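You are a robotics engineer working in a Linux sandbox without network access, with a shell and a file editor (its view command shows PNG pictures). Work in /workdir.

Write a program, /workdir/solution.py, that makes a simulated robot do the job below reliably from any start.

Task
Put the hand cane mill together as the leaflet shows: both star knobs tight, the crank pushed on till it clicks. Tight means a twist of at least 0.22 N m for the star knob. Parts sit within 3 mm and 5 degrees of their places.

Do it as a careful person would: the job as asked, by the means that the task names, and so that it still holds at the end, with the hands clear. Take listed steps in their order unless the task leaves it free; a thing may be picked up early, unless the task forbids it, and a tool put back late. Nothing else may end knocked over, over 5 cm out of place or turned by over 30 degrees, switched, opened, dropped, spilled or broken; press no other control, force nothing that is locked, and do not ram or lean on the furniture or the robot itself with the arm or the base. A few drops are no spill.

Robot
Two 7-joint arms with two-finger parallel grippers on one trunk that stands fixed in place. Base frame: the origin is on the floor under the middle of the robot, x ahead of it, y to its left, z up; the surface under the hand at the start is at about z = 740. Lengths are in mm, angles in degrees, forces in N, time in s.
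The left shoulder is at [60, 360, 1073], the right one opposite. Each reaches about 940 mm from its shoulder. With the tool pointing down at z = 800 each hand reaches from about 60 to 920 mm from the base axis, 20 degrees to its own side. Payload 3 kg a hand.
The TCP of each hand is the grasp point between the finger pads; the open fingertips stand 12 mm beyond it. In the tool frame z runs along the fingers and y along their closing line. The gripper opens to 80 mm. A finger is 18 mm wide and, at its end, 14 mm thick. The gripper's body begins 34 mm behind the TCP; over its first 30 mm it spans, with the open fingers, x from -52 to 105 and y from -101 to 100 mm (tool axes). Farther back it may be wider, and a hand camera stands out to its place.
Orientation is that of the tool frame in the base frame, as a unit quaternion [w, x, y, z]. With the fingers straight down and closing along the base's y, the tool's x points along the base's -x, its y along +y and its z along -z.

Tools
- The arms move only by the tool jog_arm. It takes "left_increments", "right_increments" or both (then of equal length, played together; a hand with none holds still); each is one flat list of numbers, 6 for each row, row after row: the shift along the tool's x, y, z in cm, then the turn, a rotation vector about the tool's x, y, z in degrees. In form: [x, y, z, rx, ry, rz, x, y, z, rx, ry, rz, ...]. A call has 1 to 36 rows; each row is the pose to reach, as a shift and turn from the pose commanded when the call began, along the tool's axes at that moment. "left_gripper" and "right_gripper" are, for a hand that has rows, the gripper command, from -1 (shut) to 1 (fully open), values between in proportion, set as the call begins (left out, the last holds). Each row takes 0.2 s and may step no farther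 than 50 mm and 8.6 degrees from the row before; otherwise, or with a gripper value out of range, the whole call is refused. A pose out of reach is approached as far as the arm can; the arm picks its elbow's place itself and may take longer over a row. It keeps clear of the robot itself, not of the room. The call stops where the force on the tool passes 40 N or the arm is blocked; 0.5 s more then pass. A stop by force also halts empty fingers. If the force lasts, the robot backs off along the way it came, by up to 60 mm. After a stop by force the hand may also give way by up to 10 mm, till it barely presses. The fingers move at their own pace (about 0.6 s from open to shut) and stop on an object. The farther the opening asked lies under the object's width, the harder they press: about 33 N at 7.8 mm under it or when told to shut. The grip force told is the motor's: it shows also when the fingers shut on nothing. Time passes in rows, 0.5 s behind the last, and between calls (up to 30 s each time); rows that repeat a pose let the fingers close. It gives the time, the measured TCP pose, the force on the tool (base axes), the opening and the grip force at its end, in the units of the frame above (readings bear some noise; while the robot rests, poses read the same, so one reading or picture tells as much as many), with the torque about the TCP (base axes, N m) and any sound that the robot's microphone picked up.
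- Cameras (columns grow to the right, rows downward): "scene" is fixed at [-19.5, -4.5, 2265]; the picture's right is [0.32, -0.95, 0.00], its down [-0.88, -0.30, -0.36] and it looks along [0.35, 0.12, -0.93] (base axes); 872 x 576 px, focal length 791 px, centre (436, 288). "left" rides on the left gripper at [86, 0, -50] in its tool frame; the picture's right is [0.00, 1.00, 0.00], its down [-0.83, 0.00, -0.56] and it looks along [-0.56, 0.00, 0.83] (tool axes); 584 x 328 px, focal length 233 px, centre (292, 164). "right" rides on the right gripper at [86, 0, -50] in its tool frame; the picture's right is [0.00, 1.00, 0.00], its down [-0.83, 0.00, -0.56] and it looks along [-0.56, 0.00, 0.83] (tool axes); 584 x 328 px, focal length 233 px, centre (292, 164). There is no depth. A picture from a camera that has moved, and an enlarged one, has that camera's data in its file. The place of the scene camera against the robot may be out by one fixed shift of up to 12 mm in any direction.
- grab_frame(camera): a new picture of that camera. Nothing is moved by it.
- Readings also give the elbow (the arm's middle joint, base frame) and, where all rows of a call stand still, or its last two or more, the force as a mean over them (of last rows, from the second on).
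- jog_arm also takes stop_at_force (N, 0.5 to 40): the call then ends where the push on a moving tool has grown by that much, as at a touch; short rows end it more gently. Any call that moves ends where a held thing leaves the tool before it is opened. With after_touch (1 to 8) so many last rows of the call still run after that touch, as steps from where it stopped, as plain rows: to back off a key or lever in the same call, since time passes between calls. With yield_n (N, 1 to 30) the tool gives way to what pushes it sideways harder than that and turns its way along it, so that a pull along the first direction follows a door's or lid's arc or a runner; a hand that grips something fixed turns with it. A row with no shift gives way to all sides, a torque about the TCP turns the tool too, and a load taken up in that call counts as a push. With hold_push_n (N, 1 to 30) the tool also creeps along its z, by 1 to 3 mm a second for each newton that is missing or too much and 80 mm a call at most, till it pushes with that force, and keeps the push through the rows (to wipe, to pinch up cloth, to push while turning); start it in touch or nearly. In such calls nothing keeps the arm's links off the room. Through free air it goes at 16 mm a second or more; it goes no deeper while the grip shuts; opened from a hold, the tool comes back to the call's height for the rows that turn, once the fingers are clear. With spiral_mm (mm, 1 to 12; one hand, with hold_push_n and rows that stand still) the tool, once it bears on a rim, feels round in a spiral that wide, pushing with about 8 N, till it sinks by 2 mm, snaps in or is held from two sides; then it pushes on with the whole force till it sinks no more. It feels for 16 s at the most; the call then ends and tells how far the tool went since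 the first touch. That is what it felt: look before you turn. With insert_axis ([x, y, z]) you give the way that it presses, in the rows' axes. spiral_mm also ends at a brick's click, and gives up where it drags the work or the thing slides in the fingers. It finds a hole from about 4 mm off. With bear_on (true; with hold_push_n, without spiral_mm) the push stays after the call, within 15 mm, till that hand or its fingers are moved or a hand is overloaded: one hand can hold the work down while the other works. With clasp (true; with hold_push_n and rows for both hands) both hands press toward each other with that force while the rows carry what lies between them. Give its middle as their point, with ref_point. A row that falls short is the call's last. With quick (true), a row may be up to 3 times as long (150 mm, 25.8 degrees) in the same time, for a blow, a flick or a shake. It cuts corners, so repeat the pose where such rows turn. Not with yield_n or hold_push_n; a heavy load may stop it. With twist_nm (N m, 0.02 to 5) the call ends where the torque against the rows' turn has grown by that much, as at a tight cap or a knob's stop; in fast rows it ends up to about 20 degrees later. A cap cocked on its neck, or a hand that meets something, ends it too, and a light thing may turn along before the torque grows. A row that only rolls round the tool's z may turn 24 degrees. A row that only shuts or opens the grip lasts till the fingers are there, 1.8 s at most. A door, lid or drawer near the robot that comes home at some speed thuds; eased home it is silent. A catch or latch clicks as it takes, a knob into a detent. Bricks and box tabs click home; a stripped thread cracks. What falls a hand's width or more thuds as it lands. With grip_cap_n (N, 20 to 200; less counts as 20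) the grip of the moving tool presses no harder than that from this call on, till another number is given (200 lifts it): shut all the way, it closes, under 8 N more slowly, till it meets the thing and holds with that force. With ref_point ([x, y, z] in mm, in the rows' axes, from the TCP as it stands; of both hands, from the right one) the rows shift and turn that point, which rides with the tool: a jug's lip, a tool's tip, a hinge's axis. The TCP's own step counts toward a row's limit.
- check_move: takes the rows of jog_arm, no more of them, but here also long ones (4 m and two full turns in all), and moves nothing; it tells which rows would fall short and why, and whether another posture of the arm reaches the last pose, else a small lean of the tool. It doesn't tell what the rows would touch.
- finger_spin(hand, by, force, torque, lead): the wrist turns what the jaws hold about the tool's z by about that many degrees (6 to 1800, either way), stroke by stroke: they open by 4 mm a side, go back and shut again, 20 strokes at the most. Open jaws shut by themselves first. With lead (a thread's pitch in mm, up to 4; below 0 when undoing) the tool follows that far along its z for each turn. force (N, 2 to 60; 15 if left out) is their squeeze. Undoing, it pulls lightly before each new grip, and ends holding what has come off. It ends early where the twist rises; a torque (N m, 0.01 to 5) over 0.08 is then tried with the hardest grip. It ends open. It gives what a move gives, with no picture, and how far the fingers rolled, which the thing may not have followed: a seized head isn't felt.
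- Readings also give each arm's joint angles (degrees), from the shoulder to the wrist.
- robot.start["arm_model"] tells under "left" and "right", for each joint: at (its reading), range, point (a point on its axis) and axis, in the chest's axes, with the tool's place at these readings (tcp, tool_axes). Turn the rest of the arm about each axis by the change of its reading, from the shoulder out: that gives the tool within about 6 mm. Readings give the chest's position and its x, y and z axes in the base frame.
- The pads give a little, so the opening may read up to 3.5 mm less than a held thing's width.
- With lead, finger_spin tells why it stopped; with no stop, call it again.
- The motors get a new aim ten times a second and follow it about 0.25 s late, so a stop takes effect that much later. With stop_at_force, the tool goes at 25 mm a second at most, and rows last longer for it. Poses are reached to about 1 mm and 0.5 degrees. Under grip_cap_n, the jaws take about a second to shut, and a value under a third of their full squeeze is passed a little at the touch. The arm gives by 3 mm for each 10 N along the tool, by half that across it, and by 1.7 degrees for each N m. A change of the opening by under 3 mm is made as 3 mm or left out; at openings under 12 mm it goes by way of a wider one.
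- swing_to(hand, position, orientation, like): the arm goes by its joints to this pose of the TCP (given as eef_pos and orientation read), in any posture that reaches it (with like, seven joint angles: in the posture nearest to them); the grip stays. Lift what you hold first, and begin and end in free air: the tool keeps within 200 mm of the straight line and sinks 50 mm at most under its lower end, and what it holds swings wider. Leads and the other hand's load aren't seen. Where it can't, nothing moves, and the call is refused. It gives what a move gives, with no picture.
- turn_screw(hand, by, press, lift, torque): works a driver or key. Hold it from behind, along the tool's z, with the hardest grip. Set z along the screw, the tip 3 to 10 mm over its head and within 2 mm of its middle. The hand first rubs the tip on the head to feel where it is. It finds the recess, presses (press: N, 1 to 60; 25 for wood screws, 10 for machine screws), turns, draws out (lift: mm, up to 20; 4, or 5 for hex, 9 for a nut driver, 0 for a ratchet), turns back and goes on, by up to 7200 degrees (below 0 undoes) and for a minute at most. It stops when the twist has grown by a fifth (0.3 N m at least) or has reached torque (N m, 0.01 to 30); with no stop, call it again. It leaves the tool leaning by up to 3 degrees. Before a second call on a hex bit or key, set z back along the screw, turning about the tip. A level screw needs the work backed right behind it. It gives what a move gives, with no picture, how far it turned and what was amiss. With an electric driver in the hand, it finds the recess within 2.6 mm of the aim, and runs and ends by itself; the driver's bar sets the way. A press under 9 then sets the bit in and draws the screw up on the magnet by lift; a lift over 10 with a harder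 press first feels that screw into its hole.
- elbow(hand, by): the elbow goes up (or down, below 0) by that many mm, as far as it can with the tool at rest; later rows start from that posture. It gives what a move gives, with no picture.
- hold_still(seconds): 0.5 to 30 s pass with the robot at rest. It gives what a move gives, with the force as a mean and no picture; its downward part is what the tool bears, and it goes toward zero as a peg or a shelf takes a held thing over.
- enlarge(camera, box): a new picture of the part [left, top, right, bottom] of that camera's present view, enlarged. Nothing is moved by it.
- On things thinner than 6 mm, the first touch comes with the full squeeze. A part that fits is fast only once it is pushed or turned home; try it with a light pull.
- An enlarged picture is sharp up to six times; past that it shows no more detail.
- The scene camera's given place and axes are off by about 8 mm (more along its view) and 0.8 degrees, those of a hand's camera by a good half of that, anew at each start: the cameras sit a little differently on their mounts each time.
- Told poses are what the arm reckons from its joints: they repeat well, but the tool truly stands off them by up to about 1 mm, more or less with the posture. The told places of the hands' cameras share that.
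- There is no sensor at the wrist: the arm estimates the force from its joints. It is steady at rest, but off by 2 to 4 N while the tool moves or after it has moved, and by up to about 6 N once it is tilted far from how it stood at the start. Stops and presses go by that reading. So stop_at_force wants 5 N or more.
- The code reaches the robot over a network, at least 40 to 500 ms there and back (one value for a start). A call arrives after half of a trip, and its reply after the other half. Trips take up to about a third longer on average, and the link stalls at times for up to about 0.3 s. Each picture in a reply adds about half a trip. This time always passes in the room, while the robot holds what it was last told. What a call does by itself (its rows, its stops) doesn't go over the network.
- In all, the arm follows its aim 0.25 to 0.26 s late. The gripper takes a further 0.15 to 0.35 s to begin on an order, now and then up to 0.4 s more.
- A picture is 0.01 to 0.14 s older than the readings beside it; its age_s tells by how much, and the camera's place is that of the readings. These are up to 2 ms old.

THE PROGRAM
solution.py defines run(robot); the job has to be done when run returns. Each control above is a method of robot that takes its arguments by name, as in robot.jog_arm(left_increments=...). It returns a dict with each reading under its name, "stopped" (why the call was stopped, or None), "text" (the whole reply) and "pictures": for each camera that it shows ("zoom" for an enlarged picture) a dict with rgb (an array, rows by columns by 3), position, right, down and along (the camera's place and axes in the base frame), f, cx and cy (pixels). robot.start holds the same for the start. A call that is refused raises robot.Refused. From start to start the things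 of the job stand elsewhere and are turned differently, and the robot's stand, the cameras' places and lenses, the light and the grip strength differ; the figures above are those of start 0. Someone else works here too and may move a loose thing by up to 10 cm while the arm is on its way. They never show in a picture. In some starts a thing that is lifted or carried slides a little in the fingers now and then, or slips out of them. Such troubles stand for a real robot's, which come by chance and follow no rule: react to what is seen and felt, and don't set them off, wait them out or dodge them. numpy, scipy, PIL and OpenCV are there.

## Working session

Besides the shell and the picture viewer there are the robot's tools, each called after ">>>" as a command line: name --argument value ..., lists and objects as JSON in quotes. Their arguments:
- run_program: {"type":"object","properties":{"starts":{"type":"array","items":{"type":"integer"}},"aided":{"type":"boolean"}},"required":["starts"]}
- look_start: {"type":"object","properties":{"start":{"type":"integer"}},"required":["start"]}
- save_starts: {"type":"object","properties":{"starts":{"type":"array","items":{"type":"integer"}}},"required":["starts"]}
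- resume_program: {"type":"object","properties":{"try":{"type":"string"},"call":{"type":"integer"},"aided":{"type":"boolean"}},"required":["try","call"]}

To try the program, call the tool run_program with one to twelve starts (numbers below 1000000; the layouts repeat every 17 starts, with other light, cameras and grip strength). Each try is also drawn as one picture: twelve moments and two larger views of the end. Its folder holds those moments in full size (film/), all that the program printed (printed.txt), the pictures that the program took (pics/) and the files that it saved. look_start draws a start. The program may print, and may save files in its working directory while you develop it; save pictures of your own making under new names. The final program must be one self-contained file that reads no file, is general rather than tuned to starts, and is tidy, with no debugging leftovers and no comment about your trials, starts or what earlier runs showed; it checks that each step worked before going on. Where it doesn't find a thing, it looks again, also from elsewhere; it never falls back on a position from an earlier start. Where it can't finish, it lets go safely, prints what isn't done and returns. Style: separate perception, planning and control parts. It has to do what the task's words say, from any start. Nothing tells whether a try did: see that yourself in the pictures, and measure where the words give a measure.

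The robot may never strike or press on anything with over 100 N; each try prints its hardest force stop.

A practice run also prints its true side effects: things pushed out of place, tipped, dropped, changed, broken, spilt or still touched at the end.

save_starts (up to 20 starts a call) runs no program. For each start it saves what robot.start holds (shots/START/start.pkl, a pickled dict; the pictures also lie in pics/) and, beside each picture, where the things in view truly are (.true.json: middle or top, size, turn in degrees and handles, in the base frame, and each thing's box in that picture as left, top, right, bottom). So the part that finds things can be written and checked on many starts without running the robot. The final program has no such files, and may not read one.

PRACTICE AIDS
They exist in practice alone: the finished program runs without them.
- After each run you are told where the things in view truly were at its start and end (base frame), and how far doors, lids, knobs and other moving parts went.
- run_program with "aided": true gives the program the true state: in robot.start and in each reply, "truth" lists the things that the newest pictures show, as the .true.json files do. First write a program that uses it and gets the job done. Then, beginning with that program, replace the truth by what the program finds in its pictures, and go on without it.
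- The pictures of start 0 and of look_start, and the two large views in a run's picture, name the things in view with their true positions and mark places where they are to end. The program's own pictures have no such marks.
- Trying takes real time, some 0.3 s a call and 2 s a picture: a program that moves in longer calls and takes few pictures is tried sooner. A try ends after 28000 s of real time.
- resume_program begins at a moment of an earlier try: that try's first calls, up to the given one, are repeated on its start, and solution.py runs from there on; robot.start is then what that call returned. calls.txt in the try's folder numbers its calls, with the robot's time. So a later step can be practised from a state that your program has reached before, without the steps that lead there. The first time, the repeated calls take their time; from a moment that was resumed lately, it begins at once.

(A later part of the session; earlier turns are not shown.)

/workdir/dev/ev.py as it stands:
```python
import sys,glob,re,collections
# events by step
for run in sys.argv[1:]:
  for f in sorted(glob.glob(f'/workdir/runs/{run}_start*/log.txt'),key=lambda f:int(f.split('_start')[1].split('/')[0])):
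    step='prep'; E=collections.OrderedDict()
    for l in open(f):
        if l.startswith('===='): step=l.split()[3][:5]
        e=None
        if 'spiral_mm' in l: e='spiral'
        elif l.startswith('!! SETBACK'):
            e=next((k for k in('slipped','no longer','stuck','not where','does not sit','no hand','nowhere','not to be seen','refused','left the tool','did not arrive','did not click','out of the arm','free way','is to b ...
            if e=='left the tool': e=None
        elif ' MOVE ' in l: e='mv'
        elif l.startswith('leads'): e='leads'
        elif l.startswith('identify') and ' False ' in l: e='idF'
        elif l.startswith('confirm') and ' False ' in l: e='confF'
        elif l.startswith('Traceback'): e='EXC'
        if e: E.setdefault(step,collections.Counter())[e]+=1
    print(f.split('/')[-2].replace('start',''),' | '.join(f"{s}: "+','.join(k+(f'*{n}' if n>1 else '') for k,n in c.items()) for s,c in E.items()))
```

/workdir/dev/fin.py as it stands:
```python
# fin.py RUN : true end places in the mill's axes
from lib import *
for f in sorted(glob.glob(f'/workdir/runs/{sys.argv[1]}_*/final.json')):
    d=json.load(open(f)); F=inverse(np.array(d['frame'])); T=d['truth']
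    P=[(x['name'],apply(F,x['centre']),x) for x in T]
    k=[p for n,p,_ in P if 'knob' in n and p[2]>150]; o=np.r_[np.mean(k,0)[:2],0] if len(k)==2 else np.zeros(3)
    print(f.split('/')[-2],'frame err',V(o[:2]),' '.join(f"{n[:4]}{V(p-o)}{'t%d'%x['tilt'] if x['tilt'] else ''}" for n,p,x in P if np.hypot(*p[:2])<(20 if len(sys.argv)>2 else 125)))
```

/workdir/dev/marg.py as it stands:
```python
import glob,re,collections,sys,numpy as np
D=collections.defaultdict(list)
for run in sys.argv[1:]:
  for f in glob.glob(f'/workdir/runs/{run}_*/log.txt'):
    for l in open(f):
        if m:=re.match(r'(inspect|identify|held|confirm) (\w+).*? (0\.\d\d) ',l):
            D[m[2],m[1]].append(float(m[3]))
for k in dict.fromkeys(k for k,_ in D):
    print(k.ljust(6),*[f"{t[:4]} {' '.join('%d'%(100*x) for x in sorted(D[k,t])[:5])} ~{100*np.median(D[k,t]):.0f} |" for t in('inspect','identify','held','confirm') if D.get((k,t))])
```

>>> run_program --starts '[59,62,63,64,65,66,67,68,69,70]' --aided true

```text
start 59: the program ran to its end; ended at 1343 s after 594 calls; force stops 0; side effects: none; picture: runs/049_start59/film.png
truly, at the start (base frame, mm): juice pan middle [526.0, 415.0, 752.0], turned 153.0 degrees; pulp sieve middle [606.0, 627.0, 750.0], turned -25.0 degrees; low bearing block middle [618.0, -42.0, 749.0], turned -173.0 degrees; tall bearing block middle [752.0, 224.0, 764.0], turned 156.0 degrees; pinned bearing block middle [503.0, 51.0, 755.0], turned -136.0 degrees; rubber buffer middle [596.0, -122.0, 748.0], turned -9.0 degrees; low bearing block middle [648.0, 38.0, 749.0], turned 19.0 degrees; tall bearing block middle [391.0, -95.0, 764.0], turned 46.0 degrees; pinned bearing block middle [435.0, 277.0, 755.0], turned -105.0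 degrees; rubber buffer middle [342.0, 7.0, 748.0], turned -42.0 degrees; short roller middle [651.0, 454.0, 776.0], turned 6.0 degrees; long roller middle [736.0, 450.0, 776.0], turned 6.0 degrees; bridge plate middle [759.0, 112.0, 759.0], turned -101.0 degrees; gear cover middle [791.0, 638.0, 811.0], turned 158.0 degrees; star knob middle [564.0, 88.0, 754.0], turned 168.0 degrees; star knob middle [703.0, -61.0, 754.0], turned 99.0 degrees
truly, at the end (base frame, mm): juice pan middle [592.0, 193.0, 762.0], turned 91.0 degrees; pulp sieve middle [593.0, 192.0, 772.0], turned -89.0 degrees; pinned bearing block middle [591.0, 252.0, 876.0], turned 91.0 degrees; rubber buffer middle [592.0, 251.0, 887.0], turned 98.0 degrees; tall bearing block middle [594.0, 135.0, 836.0], turned 91.0 degrees; pinned bearing block middle [594.0, 136.0, 876.0], turned 91.0 degrees; short roller middle [592.0, 204.0, 812.0], turned 1.0 degrees; long roller middle [592.0, 191.0, 861.0], turned -179.0 degrees; bridge plate middle [592.0, 193.0, 901.0], turned -89.0 degrees; gear cover middle [590.0, 285.0, 821.0], turned -89.0 degrees; star knob middle [612.0, 252.0, 920.0], turned -143.0 degrees; star knob middle [572.0, 135.0, 920.0], turned 106.0 degrees; crank middle [595.0, 67.0, 817.0], turned 2.0 degrees
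The mill is put together.
filled 17 cpu 84 wall 1277 rss 214

start 62: the program ran to its end; ended at 1380 s after 558 calls; force stops 0; side effects: none; picture: runs/049_start62/film.png
truly, at the start (base frame, mm): juice pan middle [398.0, 272.0, 752.0], turned -67.0 degrees; pulp sieve middle [524.0, 490.0, 750.0], turned 11.0 degrees; low bearing block middle [656.0, -175.0, 749.0], turned 47.0 degrees; tall bearing block middle [543.0, -222.0, 764.0], turned 18.0 degrees; pinned bearing block middle [360.0, -144.0, 755.0], turned 116.0 degrees; rubber buffer middle [805.0, -303.0, 748.0], turned -51.0 degrees; low bearing block middle [443.0, -180.0, 749.0], turned 35.0 degrees; tall bearing block middle [551.0, -134.0, 764.0], turned 140.0 degrees; pinned bearing block middle [639.0, -277.0, 755.0], turned -28.0 degrees; rubber buffer middle [395.0, -295.0, 748.0], turned -148.0 degrees; short roller middle [652.0, 422.0, 776.0], turned -6.0 degrees; long roller middle [734.0, 400.0, 776.0], turned -6.0 degrees; bridge plate middle [709.0, 27.0, 759.0], turned -56.0 degrees; gear cover middle [635.0, 685.0, 811.0], turned 179.0 degrees; star knob middle [604.0, 9.0, 754.0], turned -177.0 degrees; star knob middle [528.0, -322.0, 754.0], turned 68.0 degrees
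truly, at the end (base frame, mm): juice pan middle [565.0, 145.0, 762.0], turned -93.0 degrees; pulp sieve middle [564.0, 145.0, 772.0], turned -93.0 degrees; rubber buffer middle [566.0, 204.0, 887.0], turned 127.0 degrees; pinned bearing block middle [567.0, 204.0, 876.0], turned 88.0 degrees; short roller middle [565.0, 156.0, 812.0], turned -2.0 degrees; long roller middle [565.0, 143.0, 861.0], turned 178.0 degrees; bridge plate middle [565.0, 145.0, 901.0], turned -93.0 degrees; gear cover middle [568.0, 238.0, 821.0], turned -92.0 degrees; star knob middle [588.0, 202.0, 920.0], turned 157.0 degrees; star knob middle [541.0, 88.0, 920.0], turned 101.0 degrees; crank middle [560.0, 19.0, 817.0], turned 0.0 degrees
The mill is put together.
filled 17 cpu 76 wall 1289 rss 207

start 63: the program ran to its end; ended at 1285 s after 513 calls; force stops 0; side effects: none; picture: runs/049_start63/film.png
truly, at the start (base frame, mm): juice pan middle [501.0, 329.0, 752.0], turned -150.0 degrees; pulp sieve middle [585.0, 648.0, 750.0], turned -110.0 degrees; low bearing block middle [807.0, -242.0, 749.0], turned -158.0 degrees; tall bearing block middle [402.0, 71.0, 764.0], turned 46.0 degrees; pinned bearing block middle [716.0, -170.0, 755.0], turned -172.0 degrees; rubber buffer middle [553.0, -379.0, 748.0], turned 32.0 degrees; low bearing block middle [522.0, -199.0, 749.0], turned -28.0 degrees; tall bearing block middle [499.0, -127.0, 764.0], turned -150.0 degrees; pinned bearing block middle [452.0, -20.0, 755.0], turned -88.0 degrees; rubber buffer middle [551.0, -314.0, 748.0], turned 133.0 degrees; short roller middle [634.0, 430.0, 776.0], turned -4.0 degrees; long roller middle [716.0, 410.0, 776.0], turned -4.0 degrees; bridge plate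 middle [706.0, 29.0, 759.0], turned -115.0 degrees; gear cover middle [790.0, 351.0, 811.0], turned -2.0 degrees; star knob middle [425.0, -281.0, 754.0], turned -104.0 degrees; star knob middle [416.0, -90.0, 754.0], turned 121.0 degrees
truly, at the end (base frame, mm): juice pan middle [553.0, 112.0, 762.0], turned 91.0 degrees; pulp sieve middle [553.0, 112.0, 772.0], turned 92.0 degrees; tall bearing block middle [552.0, 171.0, 836.0], turned 91.0 degrees; pinned bearing block middle [555.0, 55.0, 876.0], turned 91.0 degrees; tall bearing block middle [555.0, 55.0, 836.0], turned -89.0 degrees; pinned bearing block middle [552.0, 171.0, 876.0], turned 91.0 degrees; rubber buffer middle [551.0, 171.0, 887.0], turned -77.0 degrees; short roller middle [553.0, 123.0, 812.0], turned 1.0 degrees; long roller middle [553.0, 111.0, 861.0], turned -179.0 degrees; bridge plate middle [553.0, 113.0, 901.0], turned -89.0 degrees; gear cover middle [552.0, 205.0, 821.0], turned -89.0 degrees; star knob middle [533.0, 54.0, 920.0], turned -82.0 degrees; star knob middle [573.0, 171.0, 920.0], turned 167.0 degrees; crank middle [556.0, -13.0, 817.0], turned 3.0 degrees
The mill is put together.
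filled 17 cpu 61 wall 1193 rss 216

start 64: the program ran to its end; ended at 1667 s after 655 calls; force stops 0; side effects: none; picture: runs/049_start64/film.png
truly, at the start (base frame, mm): juice pan middle [414.0, 269.0, 752.0], turned -110.0 degrees; pulp sieve middle [524.0, 557.0, 750.0], turned -109.0 degrees; low bearing block middle [407.0, -380.0, 749.0], turned 155.0 degrees; tall bearing block middle [508.0, -319.0, 764.0], turned 133.0 degrees; pinned bearing block middle [710.0, -60.0, 755.0], turned -171.0 degrees; rubber buffer middle [773.0, -371.0, 748.0], turned -1.0 degrees; low bearing block middle [619.0, -66.0, 749.0], turned -69.0 degrees; tall bearing block middle [416.0, -295.0, 764.0], turned -125.0 degrees; pinned bearing block middle [352.0, 65.0, 755.0], turned -173.0 degrees; rubber buffer middle [472.0, -380.0, 748.0], turned -83.0 degrees; short roller middle [627.0, 377.0, 776.0], turned 17.0 degrees; long roller middle [711.0, 389.0, 776.0], turned 17.0 degrees; bridge plate middle [688.0, 101.0, 759.0], turned -78.0 degrees; gear cover middle [642.0, 560.0, 811.0], turned -5.0 degrees; star knob middle [389.0, -102.0, 754.0], turned -178.0 degrees; star knob middle [775.0, -299.0, 754.0], turned -74.0 degrees
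truly, at the end (base frame, mm): juice pan middle [549.0, 86.0, 762.0], turned -93.0 degrees; pulp sieve middle [549.0, 86.0, 772.0], turned -93.0 degrees; pinned bearing block middle [553.0, 146.0, 876.0], turned -94.0 degrees; tall bearing block middle [546.0, 29.0, 836.0], turned -94.0 degrees; rubber buffer middle [552.0, 146.0, 887.0], turned 93.0 degrees; short roller middle [550.0, 98.0, 812.0], turned -3.0 degrees; long roller middle [549.0, 85.0, 861.0], turned 176.0 degrees; bridge plate middle [549.0, 87.0, 901.0], turned -94.0 degrees; gear cover middle [555.0, 180.0, 821.0], turned -93.0 degrees; star knob middle [524.0, 31.0, 920.0], turned 164.0 degrees; star knob middle [574.0, 144.0, 920.0], turned 37.0 degrees; crank middle [541.0, -39.0, 817.0], turned 171.0 degrees
The mill is put together.
filled 17 cpu 98 wall 1417 rss 194

start 65: the program ran to its end; ended at 1639 s after 652 calls; force stops 0; side effects: none; picture: runs/049_start65/film.png
truly, at the start (base frame, mm): juice pan middle [410.0, 290.0, 752.0], turned -122.0 degrees; pulp sieve middle [376.0, 546.0, 750.0], turned 66.0 degrees; low bearing block middle [497.0, 79.0, 749.0], turned -152.0 degrees; tall bearing block middle [849.0, -83.0, 764.0], turned -91.0 degrees; pinned bearing block middle [777.0, 47.0, 755.0], turned -176.0 degrees; rubber buffer middle [490.0, 191.0, 748.0], turned 152.0 degrees; low bearing block middle [502.0, -58.0, 749.0], turned -3.0 degrees; tall bearing block middle [680.0, 59.0, 764.0], turned 14.0 degrees; pinned bearing block middle [390.0, 111.0, 755.0], turned -161.0 degrees; rubber buffer middle [674.0, 129.0, 748.0], turned 52.0 degrees; short roller middle [637.0, 508.0, 776.0], turned -9.0 degrees; long roller middle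 [718.0, 482.0, 776.0], turned -9.0 degrees; bridge plate middle [755.0, 226.0, 759.0], turned -101.0 degrees; gear cover middle [800.0, 656.0, 811.0], turned 34.0 degrees; star knob middle [577.0, 71.0, 754.0], turned 137.0 degrees; star knob middle [601.0, -292.0, 754.0], turned -112.0 degrees
truly, at the end (base frame, mm): juice pan middle [580.0, 232.0, 762.0], turned -87.0 degrees; pulp sieve middle [581.0, 233.0, 772.0], turned 93.0 degrees; tall bearing block middle [577.0, 292.0, 836.0], turned 94.0 degrees; pinned bearing block middle [576.0, 292.0, 876.0], turned 94.0 degrees; rubber buffer middle [577.0, 292.0, 887.0], turned 147.0 degrees; tall bearing block middle [584.0, 175.0, 836.0], turned 93.0 degrees; short roller middle [580.0, 244.0, 812.0], turned 3.0 degrees; long roller middle [580.0, 231.0, 861.0], turned -176.0 degrees; bridge plate middle [581.0, 233.0, 901.0], turned -87.0 degrees; gear cover middle [575.0, 326.0, 821.0], turned -87.0 degrees; star knob middle [563.0, 174.0, 920.0], turned 172.0 degrees; star knob middle [598.0, 293.0, 920.0], turned -76.0 degrees; crank middle [588.0, 107.0, 817.0], turned -179.0 degrees
The mill is put together.
filled 17 cpu 113 wall 1483 rss 213

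start 66: the program ran to its end; ended at 1619 s after 669 calls; force stops 0; side effects: none; picture: runs/049_start66/film.png
truly, at the start (base frame, mm): juice pan middle [463.0, 275.0, 752.0], turned 17.0 degrees; pulp sieve middle [478.0, 526.0, 750.0], turned -120.0 degrees; low bearing block middle [718.0, 139.0, 749.0], turned 67.0 degrees; tall bearing block middle [675.0, 37.0, 764.0], turned -3.0 degrees; pinned bearing block middle [865.0, 226.0, 755.0], turned 16.0 degrees; rubber buffer middle [507.0, -330.0, 748.0], turned -33.0 degrees; low bearing block middle [725.0, -47.0, 749.0], turned 37.0 degrees; tall bearing block middle [586.0, -8.0, 764.0], turned 124.0 degrees; pinned bearing block middle [500.0, 48.0, 755.0], turned -91.0 degrees; rubber buffer middle [825.0, -124.0, 748.0], turned 73.0 degrees; short roller middle [716.0, 404.0, 776.0], turned -1.0 degrees; long roller middle [799.0, 389.0, 776.0], turned -1.0 degrees; bridge plate middle [777.0, 80.0, 759.0], turned -95.0 degrees; gear cover middle [838.0, 571.0, 811.0], turned -144.0 degrees; star knob middle [405.0, 124.0, 754.0], turned 3.0 degrees; star knob middle [705.0, -106.0, 754.0], turned -10.0 degrees
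truly, at the end (base frame, mm): juice pan middle [624.0, 153.0, 762.0], turned -96.0 degrees; pulp sieve middle [624.0, 154.0, 772.0], turned -96.0 degrees; tall bearing block middle [618.0, 97.0, 836.0], turned 85.0 degrees; pinned bearing block middle [629.0, 213.0, 876.0], turned -95.0 degrees; tall bearing block middle [629.0, 213.0, 836.0], turned -95.0 degrees; rubber buffer middle [629.0, 213.0, 887.0], turned -95.0 degrees; short roller middle [624.0, 166.0, 812.0], turned -5.0 degrees; long roller middle [623.0, 153.0, 861.0], turned 175.0 degrees; bridge plate middle [623.0, 155.0, 901.0], turned -95.0 degrees; gear cover middle [633.0, 247.0, 821.0], turned -96.0 degrees; star knob middle [597.0, 99.0, 920.0], turned -18.0 degrees; star knob middle [650.0, 211.0, 920.0], turned 35.0 degrees; crank middle [612.0, 29.0, 817.0], turned -3.0 degrees
The mill is put together.
filled 17 cpu 81 wall 1488 rss 209

start 67: the program ran to its end; ended at 2231 s after 867 calls; force stops 0; side effects: none; picture: runs/049_start67/film.png
truly, at the start (base frame, mm): juice pan middle [466.0, 344.0, 752.0], turned 78.0 degrees; pulp sieve middle [484.0, 510.0, 750.0], turned -76.0 degrees; low bearing block middle [681.0, 25.0, 749.0], turned -70.0 degrees; tall bearing block middle [822.0, -72.0, 764.0], turned 76.0 degrees; pinned bearing block middle [435.0, 164.0, 755.0], turned 168.0 degrees; rubber buffer middle [456.0, -301.0, 748.0], turned 136.0 degrees; low bearing block middle [708.0, -80.0, 749.0], turned 96.0 degrees; tall bearing block middle [598.0, -22.0, 764.0], turned 126.0 degrees; pinned bearing block middle [721.0, -176.0, 755.0], turned -91.0 degrees; rubber buffer middle [653.0, -272.0, 748.0], turned 159.0 degrees; short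 roller middle [613.0, 475.0, 776.0], turned 15.0 degrees; long roller middle [697.0, 485.0, 776.0], turned 15.0 degrees; bridge plate middle [715.0, 196.0, 759.0], turned -66.0 degrees; gear cover middle [704.0, 684.0, 811.0], turned 67.0 degrees; star knob middle [595.0, -359.0, 754.0], turned 80.0 degrees; star knob middle [393.0, -5.0, 754.0], turned -143.0 degrees
truly, at the end (base frame, mm): juice pan middle [552.0, 167.0, 762.0], turned 94.0 degrees; pulp sieve middle [553.0, 167.0, 772.0], turned -86.0 degrees; tall bearing block middle [555.0, 110.0, 836.0], turned -87.0 degrees; short roller middle [551.0, 179.0, 812.0], turned 3.0 degrees; long roller middle [552.0, 166.0, 861.0], turned -177.0 degrees; bridge plate middle [552.0, 168.0, 901.0], turned -87.0 degrees; gear cover middle [547.0, 261.0, 821.0], turned -87.0 degrees; star knob middle [534.0, 109.0, 920.0], turned 113.0 degrees; star knob middle [571.0, 227.0, 920.0], turned -134.0 degrees; crank middle [558.0, 42.0, 817.0], turned 4.0 degrees
The mill is put together.
filled 17 cpu 183 wall 1916 rss 210

start 68: the program ran to its end; ended at 1232 s after 552 calls; force stops 0; side effects: none; picture: runs/049_start68/film.png
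truly, at the start (base frame, mm): juice pan middle [355.0, 92.0, 752.0], turned -100.0 degrees; pulp sieve middle [699.0, 691.0, 750.0], turned 119.0 degrees; low bearing block middle [416.0, 286.0, 749.0], turned -148.0 degrees; tall bearing block middle [520.0, 62.0, 764.0], turned -121.0 degrees; pinned bearing block middle [437.0, -145.0, 755.0], turned -140.0 degrees; rubber buffer middle [770.0, -267.0, 748.0], turned 6.0 degrees; low bearing block middle [690.0, -298.0, 749.0], turned 11.0 degrees; tall bearing block middle [511.0, -70.0, 764.0], turned -82.0 degrees; pinned bearing block middle [672.0, 2.0, 755.0], turned -128.0 degrees; rubber buffer middle [711.0, -63.0, 748.0], turned -178.0 degrees; short roller middle [658.0, 440.0, 776.0], turned 11.0 degrees; long roller middle [743.0, 443.0, 776.0], turned 11.0 degrees; bridge plate middle [709.0, 127.0, 759.0], turned -102.0 degrees; gear cover middle [389.0, 418.0, 811.0], turned 13.0 degrees; star knob middle [542.0, -226.0, 754.0], turned 87.0 degrees; star knob middle [594.0, 35.0, 754.0], turned -92.0 degrees
truly, at the end (base frame, mm): juice pan middle [550.0, 203.0, 762.0], turned -93.0 degrees; pulp sieve middle [550.0, 204.0, 772.0], turned 87.0 degrees; tall bearing block middle [547.0, 146.0, 836.0], turned 87.0 degrees; pinned bearing block middle [547.0, 146.0, 876.0], turned -93.0 degrees; short roller middle [551.0, 214.0, 812.0], turned -3.0 degrees; long roller middle [550.0, 202.0, 861.0], turned 177.0 degrees; bridge plate middle [550.0, 205.0, 901.0], turned -93.0 degrees; gear cover middle [555.0, 296.0, 821.0], turned -93.0 degrees; star knob middle [574.0, 261.0, 920.0], turned 95.0 degrees; star knob middle [526.0, 147.0, 920.0], turned -77.0 degrees; crank middle [544.0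, 78.0, 817.0], turned -3.0 degrees
The mill is put together.
filled 17 cpu 70 wall 1171 rss 214

start 69: the program ran to its end; ended at 1354 s after 575 calls; force stops 0; side effects: none; picture: runs/049_start69/film.png
truly, at the start (base frame, mm): juice pan middle [342.0, 282.0, 752.0], turned 118.0 degrees; pulp sieve middle [375.0, 444.0, 750.0], turned 60.0 degrees; low bearing block middle [634.0, -34.0, 749.0], turned -81.0 degrees; tall bearing block middle [492.0, -130.0, 764.0], turned 108.0 degrees; pinned bearing block middle [411.0, 114.0, 755.0], turned -169.0 degrees; rubber buffer middle [546.0, -139.0, 748.0], turned 92.0 degrees; low bearing block middle [507.0, -20.0, 749.0], turned -120.0 degrees; tall bearing block middle [608.0, -118.0, 764.0], turned -156.0 degrees; pinned bearing block middle [506.0, -353.0, 755.0], turned 80.0 degrees; rubber buffer middle [821.0, -197.0, 748.0], turned -139.0 degrees; short roller middle [532.0, 328.0, 776.0], turned -4.0 degrees; long roller middle [615.0, 309.0, 776.0], turned -4.0 degrees; bridge plate middle [688.0, 80.0, 759.0], turned -88.0 degrees; gear cover middle [722.0, 432.0, 811.0], turned -164.0 degrees; star knob middle [427.0, -407.0, 754.0], turned -103.0 degrees; star knob middle [701.0, -171.0, 754.0], turned -49.0 degrees
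truly, at the end (base frame, mm): juice pan middle [527.0, 80.0, 762.0], turned 90.0 degrees; pulp sieve middle [527.0, 80.0, 772.0], turned -90.0 degrees; tall bearing block middle [529.0, 24.0, 836.0], turned -89.0 degrees; pinned bearing block middle [526.0, 140.0, 876.0], turned 91.0 degrees; tall bearing block middle [526.0, 140.0, 836.0], turned -89.0 degrees; rubber buffer middle [525.0, 140.0, 887.0], turned -36.0 degrees; short roller middle [527.0, 91.0, 812.0], turned 1.0 degrees; long roller middle [527.0, 78.0, 861.0], turned -179.0 degrees; bridge plate middle [527.0, 81.0, 901.0], turned -89.0 degrees; gear cover middle [526.0, 174.0, 821.0], turned -89.0 degrees; star knob middle [507.0, 23.0, 920.0], turned -86.0 degrees; star knob middle [548.0, 140.0, 920.0], turned -10.0 degrees; crank middle [530.0, -46.0, 817.0], turned -180.0 degrees
The mill is put together.
filled 17 cpu 78 wall 1287 rss 214

start 70: the program ran to its end; ended at 1602 s after 669 calls; force stops 0; side effects: none; picture: runs/049_start70/film.png
truly, at the start (base frame, mm): juice pan middle [449.0, 291.0, 752.0], turned -43.0 degrees; pulp sieve middle [651.0, 596.0, 750.0], turned -52.0 degrees; low bearing block middle [603.0, -355.0, 749.0], turned 16.0 degrees; tall bearing block middle [651.0, -267.0, 764.0], turned 83.0 degrees; pinned bearing block middle [822.0, -10.0, 755.0], turned -27.0 degrees; rubber buffer middle [659.0, -16.0, 748.0], turned -142.0 degrees; low bearing block middle [650.0, 30.0, 749.0], turned -103.0 degrees; tall bearing block middle [898.0, -185.0, 764.0], turned 166.0 degrees; pinned bearing block middle [498.0, -24.0, 755.0], turned -165.0 degrees; rubber buffer middle [730.0, -140.0, 748.0], turned 179.0 degrees;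 short roller middle [726.0, 360.0, 776.0], turned 4.0 degrees; long roller middle [811.0, 354.0, 776.0], turned 4.0 degrees; bridge plate middle [796.0, 120.0, 759.0], turned -70.0 degrees; gear cover middle [861.0, 562.0, 811.0], turned -56.0 degrees; star knob middle [690.0, -78.0, 754.0], turned -124.0 degrees; star knob middle [385.0, -149.0, 754.0], turned 118.0 degrees
truly, at the end (base frame, mm): juice pan middle [614.0, 169.0, 762.0], turned -93.0 degrees; pulp sieve middle [614.0, 168.0, 772.0], turned -93.0 degrees; pinned bearing block middle [616.0, 228.0, 876.0], turned 87.0 degrees; tall bearing block middle [616.0, 228.0, 836.0], turned 87.0 degrees; rubber buffer middle [617.0, 228.0, 887.0], turned -178.0 degrees; short roller middle [614.0, 180.0, 812.0], turned -3.0 degrees; long roller middle [613.0, 168.0, 861.0], turned 177.0 degrees; bridge plate middle [615.0, 169.0, 901.0], turned -93.0 degrees; gear cover middle [618.0, 262.0, 821.0], turned -92.0 degrees; star knob middle [590.0, 113.0, 920.0], turned -144.0 degrees; star knob middle [638.0, 227.0, 920.0], turned 165.0 degrees; crank middle [608.0, 44.0, 817.0], turned -2.0 degrees
The mill is put together.
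filled 17 cpu 90 wall 1444 rss 213
```

```bash
cd /workdir; dev/py dev/fin.py 049; dev/py dev/ev.py 049; python3 dev/marg.py 049 | tail -30
```

```text
049_start59 frame err [-0.1 0.2] juic[-0.0 -0.5 22.7] pulp[1.0 -1.5 32.7] pinn[0.4 58.5 136.7] rubb[1.3 57.5 147.7] tall[0.6 -58.5 96.7] pinn[0.7 -57.5 136.7] shor[0.2 10.5 72.7]t90 long[-0.1 -2.5 121.7]t90 brid[-0.0 -0.5 161.7] gear[0.1 91.5 81.7] star[21.4 58.0 180.7] star[-21.4 -58.0 180.7]
049_start62 frame err [0.7 -0.8] juic[0.6 0.0 22.0] pulp[-0.5 -0.0 32.0] rubb[-1.1 59.0 147.0] pinn[-0.1 59.1 136.0] shor[0.1 11.0 72.0]t90 long[0.6 -2.0 121.0]t90 brid[0.5 0.0 161.0] gear[-0.5 93.1 81.0] star[21.0 58.0 180.0] star[-21.0 -58.0 180.0]
049_start63 frame err [-0.1 -0.3] juic[-0.0 -0.5 22.9] pulp[-0.0 -0.5 32.9] tall[0.3 58.5 96.9] pinn[0.7 -57.5 136.8] tall[0.7 -57.5 96.8] pinn[0.3 58.5 136.9] rubb[-0.7 58.5 147.9] shor[0.2 10.5 72.9]t90 long[-0.0 -1.5 121.9]t90 brid[0.0 0.5 161.9] gear[1.0 92.5 81.9] star[-21.3 -58.1 180.8] star[21.3 58.1 180.9]
049_start64 frame err [0.3 0.3] juic[0.1 -1.5 22.9] pulp[0.1 -1.5 32.9] pinn[0.3 58.6 136.9] tall[0.7 -58.6 96.9] rubb[-0.7 58.6 147.9] shor[0.4 10.5 72.9]t90 long[0.2 -2.5 121.9]t90 brid[0.0 -0.5 161.9] gear[0.2 92.7 81.9] star[-21.4 -58.0 180.9] star[21.4 58.0 180.9]
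049_start65 frame err [0.9 -0.5] juic[-0.6 -1.4 22.5] pulp[0.5 -0.5 32.5] tall[-0.1 58.6 96.5] pinn[-1.1 58.7 136.5] rubb[-0.1 58.6 147.5] tall[0.1 -58.6 96.5] shor[0.1 10.5 72.5]t90 long[-0.6 -2.5 121.5]t90 brid[0.5 -0.5 161.5] gear[-0.1 92.7 81.5] star[-20.9 -58.4 180.5] star[20.9 58.4 180.5]
049_start66 frame err [-0.2 0.5] juic[0.7 -1.9 22.8] pulp[0.6 -0.9 32.8] tall[0.2 -58.3 96.8] pinn[-0.2 58.3 136.8] tall[-0.1 58.3 96.8] rubb[-0.2 58.3 147.8] shor[-0.5 11.0 72.8]t90 long[-0.3 -2.0 121.8]t90 brid[-0.5 -0.0 161.8] gear[0.5 92.5 81.8] star[-20.9 -58.3 180.8] star[20.9 58.3 180.8]
049_start67 frame err [1.0 -0.8] juic[-0.5 -0.9 22.2] pulp[0.5 -1.0 32.2] low [-0.4 -58.0 63.2] rubb[-0.4 -57.0 147.2] tall[-0.5 -58.0 96.2] pinn[-0.4 -57.0 136.2] shor[-0.9 11.1 72.2]t90 long[-0.6 -2.0 121.2]t90 brid[-0.5 0.0 161.2] gear[-0.7 93.2 81.2] star[-21.5 -58.0 180.2] star[21.5 58.0 180.2]
049_start68 frame err [-0.1 0.2] juic[0.1 -1.0 22.1] pulp[0.0 0.0 32.1] rubb[0.2 -58.1 147.1] low [0.2 -58.1 63.1] tall[0.2 -58.1 96.1] pinn[0.2 -58.1 136.1] shor[0.5 10.0 72.1]t90 long[0.1 -2.0 121.1]t90 brid[-0.1 1.0 161.1] gear[-0.0 92.1 81.1] star[20.8 58.2 180.1] star[-20.8 -58.2 180.1]
049_start69 frame err [-0.0 0.8] juic[-0.5 -1.5 22.5] pulp[-0.5 -1.5 32.5] tall[0.6 -57.5 96.5] pinn[-0.5 58.5 136.6] tall[-0.5 58.5 96.6] rubb[-1.5 58.5 147.6] shor[-0.3 9.5 72.5]t90 long[-0.6 -3.5 121.5]t90 brid[-0.5 -0.5 161.5] gear[0.0 92.5 81.6] star[-21.4 -58.2 180.5] star[21.4 58.2 180.6]
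049_start70 frame err [-0.3 0.3] juic[0.1 -1.0 22.0] pulp[0.1 -2.0 32.0] pinn[-1.1 58.0 136.1] tall[-1.1 58.0 96.1] rubb[-0.1 58.1 147.1] shor[-0.5 10.0 72.0]t90 long[-0.9 -2.0 121.0]t90 brid[1.1 -0.9 161.0] gear[-0.9 92.1 81.1] star[-21.0 -58.2 180.0] star[21.0 58.2 180.1]
049_59 pinne: mv*2,slipped | star: mv | gear: mv*2,slipped
049_62 juice: no longer | gear: mv
049_63 pulp: spiral | long: mv
049_64 pulp: mv | low: mv | tall: no longer | star: spiral
049_65 tall: mv | pinne: mv,slipped | star: mv
049_66 pulp: spiral*6,stuck*2,does not sit | low: mv,slipped | pinne: mv | rubbe: spiral,mv | gear: mv
049_67 juice: slipped | pulp: mv*2,spiral | low: slipped*3,mv*8,did not arrive*4,no longer | tall: mv | pinne: mv*2,slipped,refused*4,did not arrive
049_68 tall: mv | star: no longer | gear: mv
049_69 pulp: mv | low: mv | pinne: mv | rubbe: refused,mv
049_70 low: mv | tall: slipped,mv | pinne: mv | rubbe: mv | star: confF | gear: mv*2,slipped
juice  insp 4 48 49 51 52 ~54 | iden 51 54 ~52 | held 45 47 47 49 49 ~52 | conf 56 56 57 57 59 ~60 |
pulp   insp 53 53 54 55 55 ~58 | held 37 40 40 42 45 ~61 | conf 65 66 68 68 69 ~69 |
low    insp 4 56 60 61 63 ~68 | iden 49 59 68 69 69 ~69 | held 66 68 68 68 69 ~72 | conf 26 28 30 32 35 ~42 |
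short  insp 41 43 44 44 45 ~47 | iden 31 36 39 41 41 ~41 | held 35 37 38 38 43 ~46 | conf 36 41 42 42 43 ~43 |
tall   insp 1 60 63 63 64 ~69 | iden 56 67 68 ~67 | held 68 70 71 71 72 ~75 | conf 33 36 38 41 41 ~50 |
long   insp 34 40 46 47 48 ~48 | held 44 44 44 46 47 ~50 | conf 37 38 38 42 43 ~44 |
pinned insp 60 60 60 60 61 ~64 | iden 46 57 59 59 ~58 | held 65 66 66 66 67 ~68 | conf 35 37 53 55 56 ~60 |
rubber insp 72 72 75 75 76 ~77 | held 56 60 60 60 62 ~68 | conf 55 59 60 63 65 ~68 |
bridge insp 46 50 51 54 60 ~62 | held 64 67 68 68 69 ~71 | conf 67 68 69 69 70 ~70 |
star   insp 1 48 50 52 52 ~60 | iden 45 62 ~54 | held 50 52 53 56 56 ~64 | conf 35 42 48 55 56 ~60 |
gear   insp 55 56 56 57 61 ~69 | iden 49 51 51 52 55 ~58 | held 62 62 62 62 63 ~67 | conf 60 60 61 62 62 ~62 |
crank  insp 48 49 51 51 52 ~52 | held 42 43 46 47 47 ~52 | conf 68 72 72 73 75 ~75 |
```

```bash
cd /workdir && grep -n -i -E "pulp|sieve|spiral|stuck|SETBACK" runs/049_start66/log.txt | cut -c1-230 | head -50
```

```text
21:stock scene <3> fram47 gear58 brid79 leaf55 rubb73 rubb79 star65 star87 shor52 long43 roll55 tall60 pinn58 tall61 low 55 low 59 pinn67 cran67 pulp69 juic67 brid0 strangers [('[945 -424]', 159), ('[1034 610]', 175)]
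56:==== STEP 1 pulp sieve call 87 t 131.4
57:PLAN pulp sieve left seat from [478 529] to [623 156 761] cost 2+0 w 4.8 lean 0
62:inspect pulp s  0.53 [-1.6 3.4 0.0 0.0 -0.0 0.3] truth-est [3.9 -2.9 -0.3] tilt 0 <9>
67:held pulp s 0.61 [0.2 0.1 0.4 -0.3 -0.2 -0.0] truth-est [-0.4 -0.6 0.7] tilt 0 <10>
75:held pulp s 0.57 [0.1 0.1 0.1 -0.0 -0.0 0.1] truth-est [-0.1 -0.2 1.6] tilt 0 <11>
79:  108 187s l jog_a n3 {'hold_push_n': 8.0, 'spiral_mm': 3, 'insert_axis': [0.0026825016524717115, -0.013816906585019188, 0.9999009437325809]} [631.7 161.5 782.8] F [1 1 5] M [0.00 -0.27 -0.02] w 5.8 q [5 37 14 114 -16 31 -59] #
81:  110 206s l jog_a n3 {'hold_push_n': 8.0, 'spiral_mm': 5, 'insert_axis': [0.0016573986359621437, -0.006652717482081396, 0.9999764969137349]} [624.6 160.9 781.4] F [2 -2 5] M [0.11 -0.26 -0.02] w 5.5 q [5 36 14 115 -18 29 -59] 
83:!! SETBACK the pulp sieve stuck 4 mm short of where it was to go
87:held pulp s 0.66 [-0.6 0.3 -0.5 -0.4 -0.1 -0.1] truth-est [0.6 -0.9 1.3] tilt 1 <12>
93:PLAN pulp sieve left seat from [474 529] to [623 156 761] cost 2+0 w 4.8 lean 0
96:inspect pulp s  0.68 [-0.0 -0.9 -0.0 0.0 0.0 0.3] truth-est [0.7 -1.4 -0.3] tilt 0 <13>
101:held pulp s 0.61 [-0.2 0.0 0.3 -0.1 -0.0 -0.1] truth-est [0.1 -0.3 1.0] tilt 0 <14>
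109:  137 275s l jog_a n3 {'hold_push_n': 8.0, 'spiral_mm': 3, 'insert_axis': [0.002791794576032239, -0.008172504150979023, 0.9999627073341021]} [622.0 162.1 794.7] F [0 1 2] M [-0.16 0.00 0.03] w 5.5 q [5 34 13 117 -14 30 -64] ##
111:held pulp s 0.40 [2.5 0.2 0.7 -0.0 -3.7 1.8] truth-est [0.2 -3.3 -2.3] tilt 6 <15>
112:!! SETBACK the pulp sieve does not sit in the fingers as it should
115:held pulp s 0.67 [-2.7 0.2 3.3 -0.2 -1.0 -1.7] truth-est [-0.1 0.1 1.2] tilt 5 <16>
121:PLAN pulp sieve left seat from [473 529] to [623 156 761] cost 4+0 w 4.8 lean 0
124:inspect pulp s  0.55 [0.4 -0.2 -0.0 0.0 0.0 -0.2] truth-est [0.3 0.4 -0.3] tilt 0 <17>
129:held pulp s 0.61 [0.1 0.1 0.4 -0.2 -0.4 -0.0] truth-est [-0.1 -0.5 1.1] tilt 0 <18>
136:held pulp s 0.45 [0.3 0.2 0.2 -0.0 -0.2 0.1] truth-est [-0.1 -0.8 1.0] tilt 0 <19>
141:  167 346s l jog_a n3 {'hold_push_n': 8.0, 'spiral_mm': 3, 'insert_axis': [-0.005440021216958434, 0.0005260424861778533, 0.9999850646126981]} [626.6 158.9 784.9] F [1 0 -1] M [-0.08 0.03 0.10] w 5.5 q [6 36 13 116 -19 28 -59] 
143:  169 364s l jog_a n3 {'hold_push_n': 8.0, 'spiral_mm': 5, 'insert_axis': [-0.019249734814428317, -0.042982016978925744, 0.9988903813362092]} [625.0 163.4 781.4] F [-6 -8 8] M [0.04 -0.05 0.07] w 5.5 q [6 36 13 116 -20 28 -58]
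145:!! SETBACK the pulp sieve stuck 3 mm short of where it was to go
149:held pulp s 0.74 [-3.0 -0.1 1.0 0.2 -0.6 0.1] truth-est [-0.9 -2.3 3.7] tilt 1 <20>
155:PLAN pulp sieve left seat from [474 530] to [623 156 761] cost 6+0 w 4.8 lean 0
158:inspect pulp s  0.69 [2.9 -0.7 -0.0 0.0 0.0 0.1] truth-est [0.4 -0.5 -0.3] tilt 0 <21>
163:held pulp s 0.62 [-0.2 0.1 0.4 -0.2 -0.1 -0.1] truth-est [-0.1 -0.5 0.5] tilt 0 <22>
168:held pulp s 0.48 [0.1 -0.0 0.1 -0.0 -0.3 -0.0] truth-est [0.3 -0.1 0.8] tilt 0 <23>
173:  197 437s l jog_a n3 {'hold_push_n': 8.0, 'spiral_mm': 3, 'insert_axis': [-6.183160624066418e-06, -0.008097449849627588, 0.9999672150964254]} [624.5 164.7 781.0] F [0 -1 -1] M [-0.01 -0.05 0.08] w 5.5 q [10 37 10 113 -20 35 -
175:held pulp s 0.42 [0.0 -0.1 -0.0 -0.0 0.1 0.1] truth-est [0.7 -1.8 3.2] tilt 3 <24>
187:confirm pulp s True 0.69 vis 0.76 [-0.1 -0.2 -0.0 0.1 0.0 -0.5] truth-est [0.5 -0.9 0.2] tilt 0 <25>
222:!! SETBACK the low bearing block slipped out of the fingers
429:  465 904s r jog_a n3 {'hold_push_n': 8.0, 'spiral_mm': 3, 'insert_axis': [-0.0014702842715836257, -5.5975934675004744e-05, 0.999998917564842]} [615.6 96.5 897.2] F [1 2 2] M [-0.06 0.22 -0.19] w 21.2 q [33 41 8 84 -7 54 34] #
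```

```bash
cd /workdir && grep -n -i -E "SETBACK|refused|transfer|identify" runs/049_start67/log.txt | cut -c1-230 | head -60
```

```text
31:!! SETBACK the juice pan slipped out of the fingers
40:identify juice  [464 345 747] True juice  0.51 [466 342 752] up [-0.00 0.00 1.00] truth-est [0.0 0.2 0.3] tilt 0 <5>
76:identify short  [590 550 776] True short  0.39 [612 474 776] up [0.00 -0.00 1.00] truth-est [0.6 0.6 0.2] tilt 90 <11>
158:!! SETBACK the low bearing block slipped out of the fingers
168:identify low be [661 -176 749] True low be 0.68 [659 -173 749] up [-0.00 0.00 -1.00] truth-est [47.8 93.4 65.1] tilt 0 <24>
177:!! SETBACK the right hand did not arrive: out of reach
191:identify low be [659 -174 749] True low be 0.69 [659 -173 749] up [-0.00 -0.00 -1.00] truth-est [0.1 -0.6 0.1] tilt 180 <27>
198:!! SETBACK the low bearing block slipped out of the fingers
208:identify low be [664 -176 749] True low be 0.69 [662 -173 749] up [-0.00 0.00 -1.00] truth-est [0.7 -0.8 0.1] tilt 180 <29>
212:!! SETBACK the low bearing block is no longer as it was
221:identify low be [674 -116 749] True low be 0.71 [673 -114 749] up [-0.00 0.00 -1.00] truth-est [-6.9 -42.3 0.1] tilt 180 <31>
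230:!! SETBACK the right hand did not arrive: out of reach
244:identify low be [673 -114 749] True low be 0.69 [673 -114 749] up [0.00 0.00 -1.00] truth-est [0.8 -0.2 0.1] tilt 180 <34>
253:!! SETBACK the right hand did not arrive: out of reach
266:identify low be [673 -114 749] True low be 0.69 [673 -114 749] up [-0.00 0.00 -1.00] truth-est [0.6 -0.5 0.1] tilt 180 <37>
275:!! SETBACK the right hand did not arrive: out of reach
292:identify low be [750 -360 749] True low be 0.49 [750 -361 749] up [0.00 0.00 -1.00] truth-est [0.4 -0.4 0.1] tilt 180 <40>
299:!! SETBACK the right hand did not arrive: stopped in row 5 (right hand): the held thing left the tool; the commanded pose is now the measured one
301:!! SETBACK the low bearing block slipped out of the fingers
311:identify low be [770 -344 753] True low be 0.70 [768 -341 752] up [-1.00 -0.00 -0.00] truth-est [0.1 -0.4 -0.5] tilt 90 <42>
331:identify low be [331 298 750] True low be 0.75 [331 299 749] up [-0.00 0.00 1.00] truth-est [0.9 0.4 0.1] tilt 0 <45>
505:!! SETBACK the pinned bearing block slipped out of the fingers
514:identify pinned [402 326 752] True pinned 0.59 [404 331 752] up [-1.00 0.00 0.00] truth-est [-0.1 -0.8 -0.5] tilt 90 <75>
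530:  639 swing_to REFUSED it found no way there; nothing moved
531:!! SETBACK the right arm refused a move: it found no way there; nothing moved
534:  642 swing_to REFUSED it found no way there; nothing moved
535:!! SETBACK the right arm refused a move: it found no way there; nothing moved
538:  645 swing_to REFUSED it found no way there; nothing moved
539:!! SETBACK the right arm refused a move: it found no way there; nothing moved
542:  648 swing_to REFUSED it found no way there; nothing moved
543:!! SETBACK the right arm refused a move: it found no way there; nothing moved
545:!! SETBACK the right hand did not arrive: out of reach
550:identify pinned [420 540 751] True pinned 0.58 [419 541 755] up [-0.00 0.00 1.00] truth-est [0.7 -0.9 0.0] tilt 0 <78>
704:identify gear c [699 681 819] True gear c 0.51 [703 684 811] up [-0.00 -0.00 1.00] truth-est [0.6 0.2 -0.5] tilt 0 <103>
```

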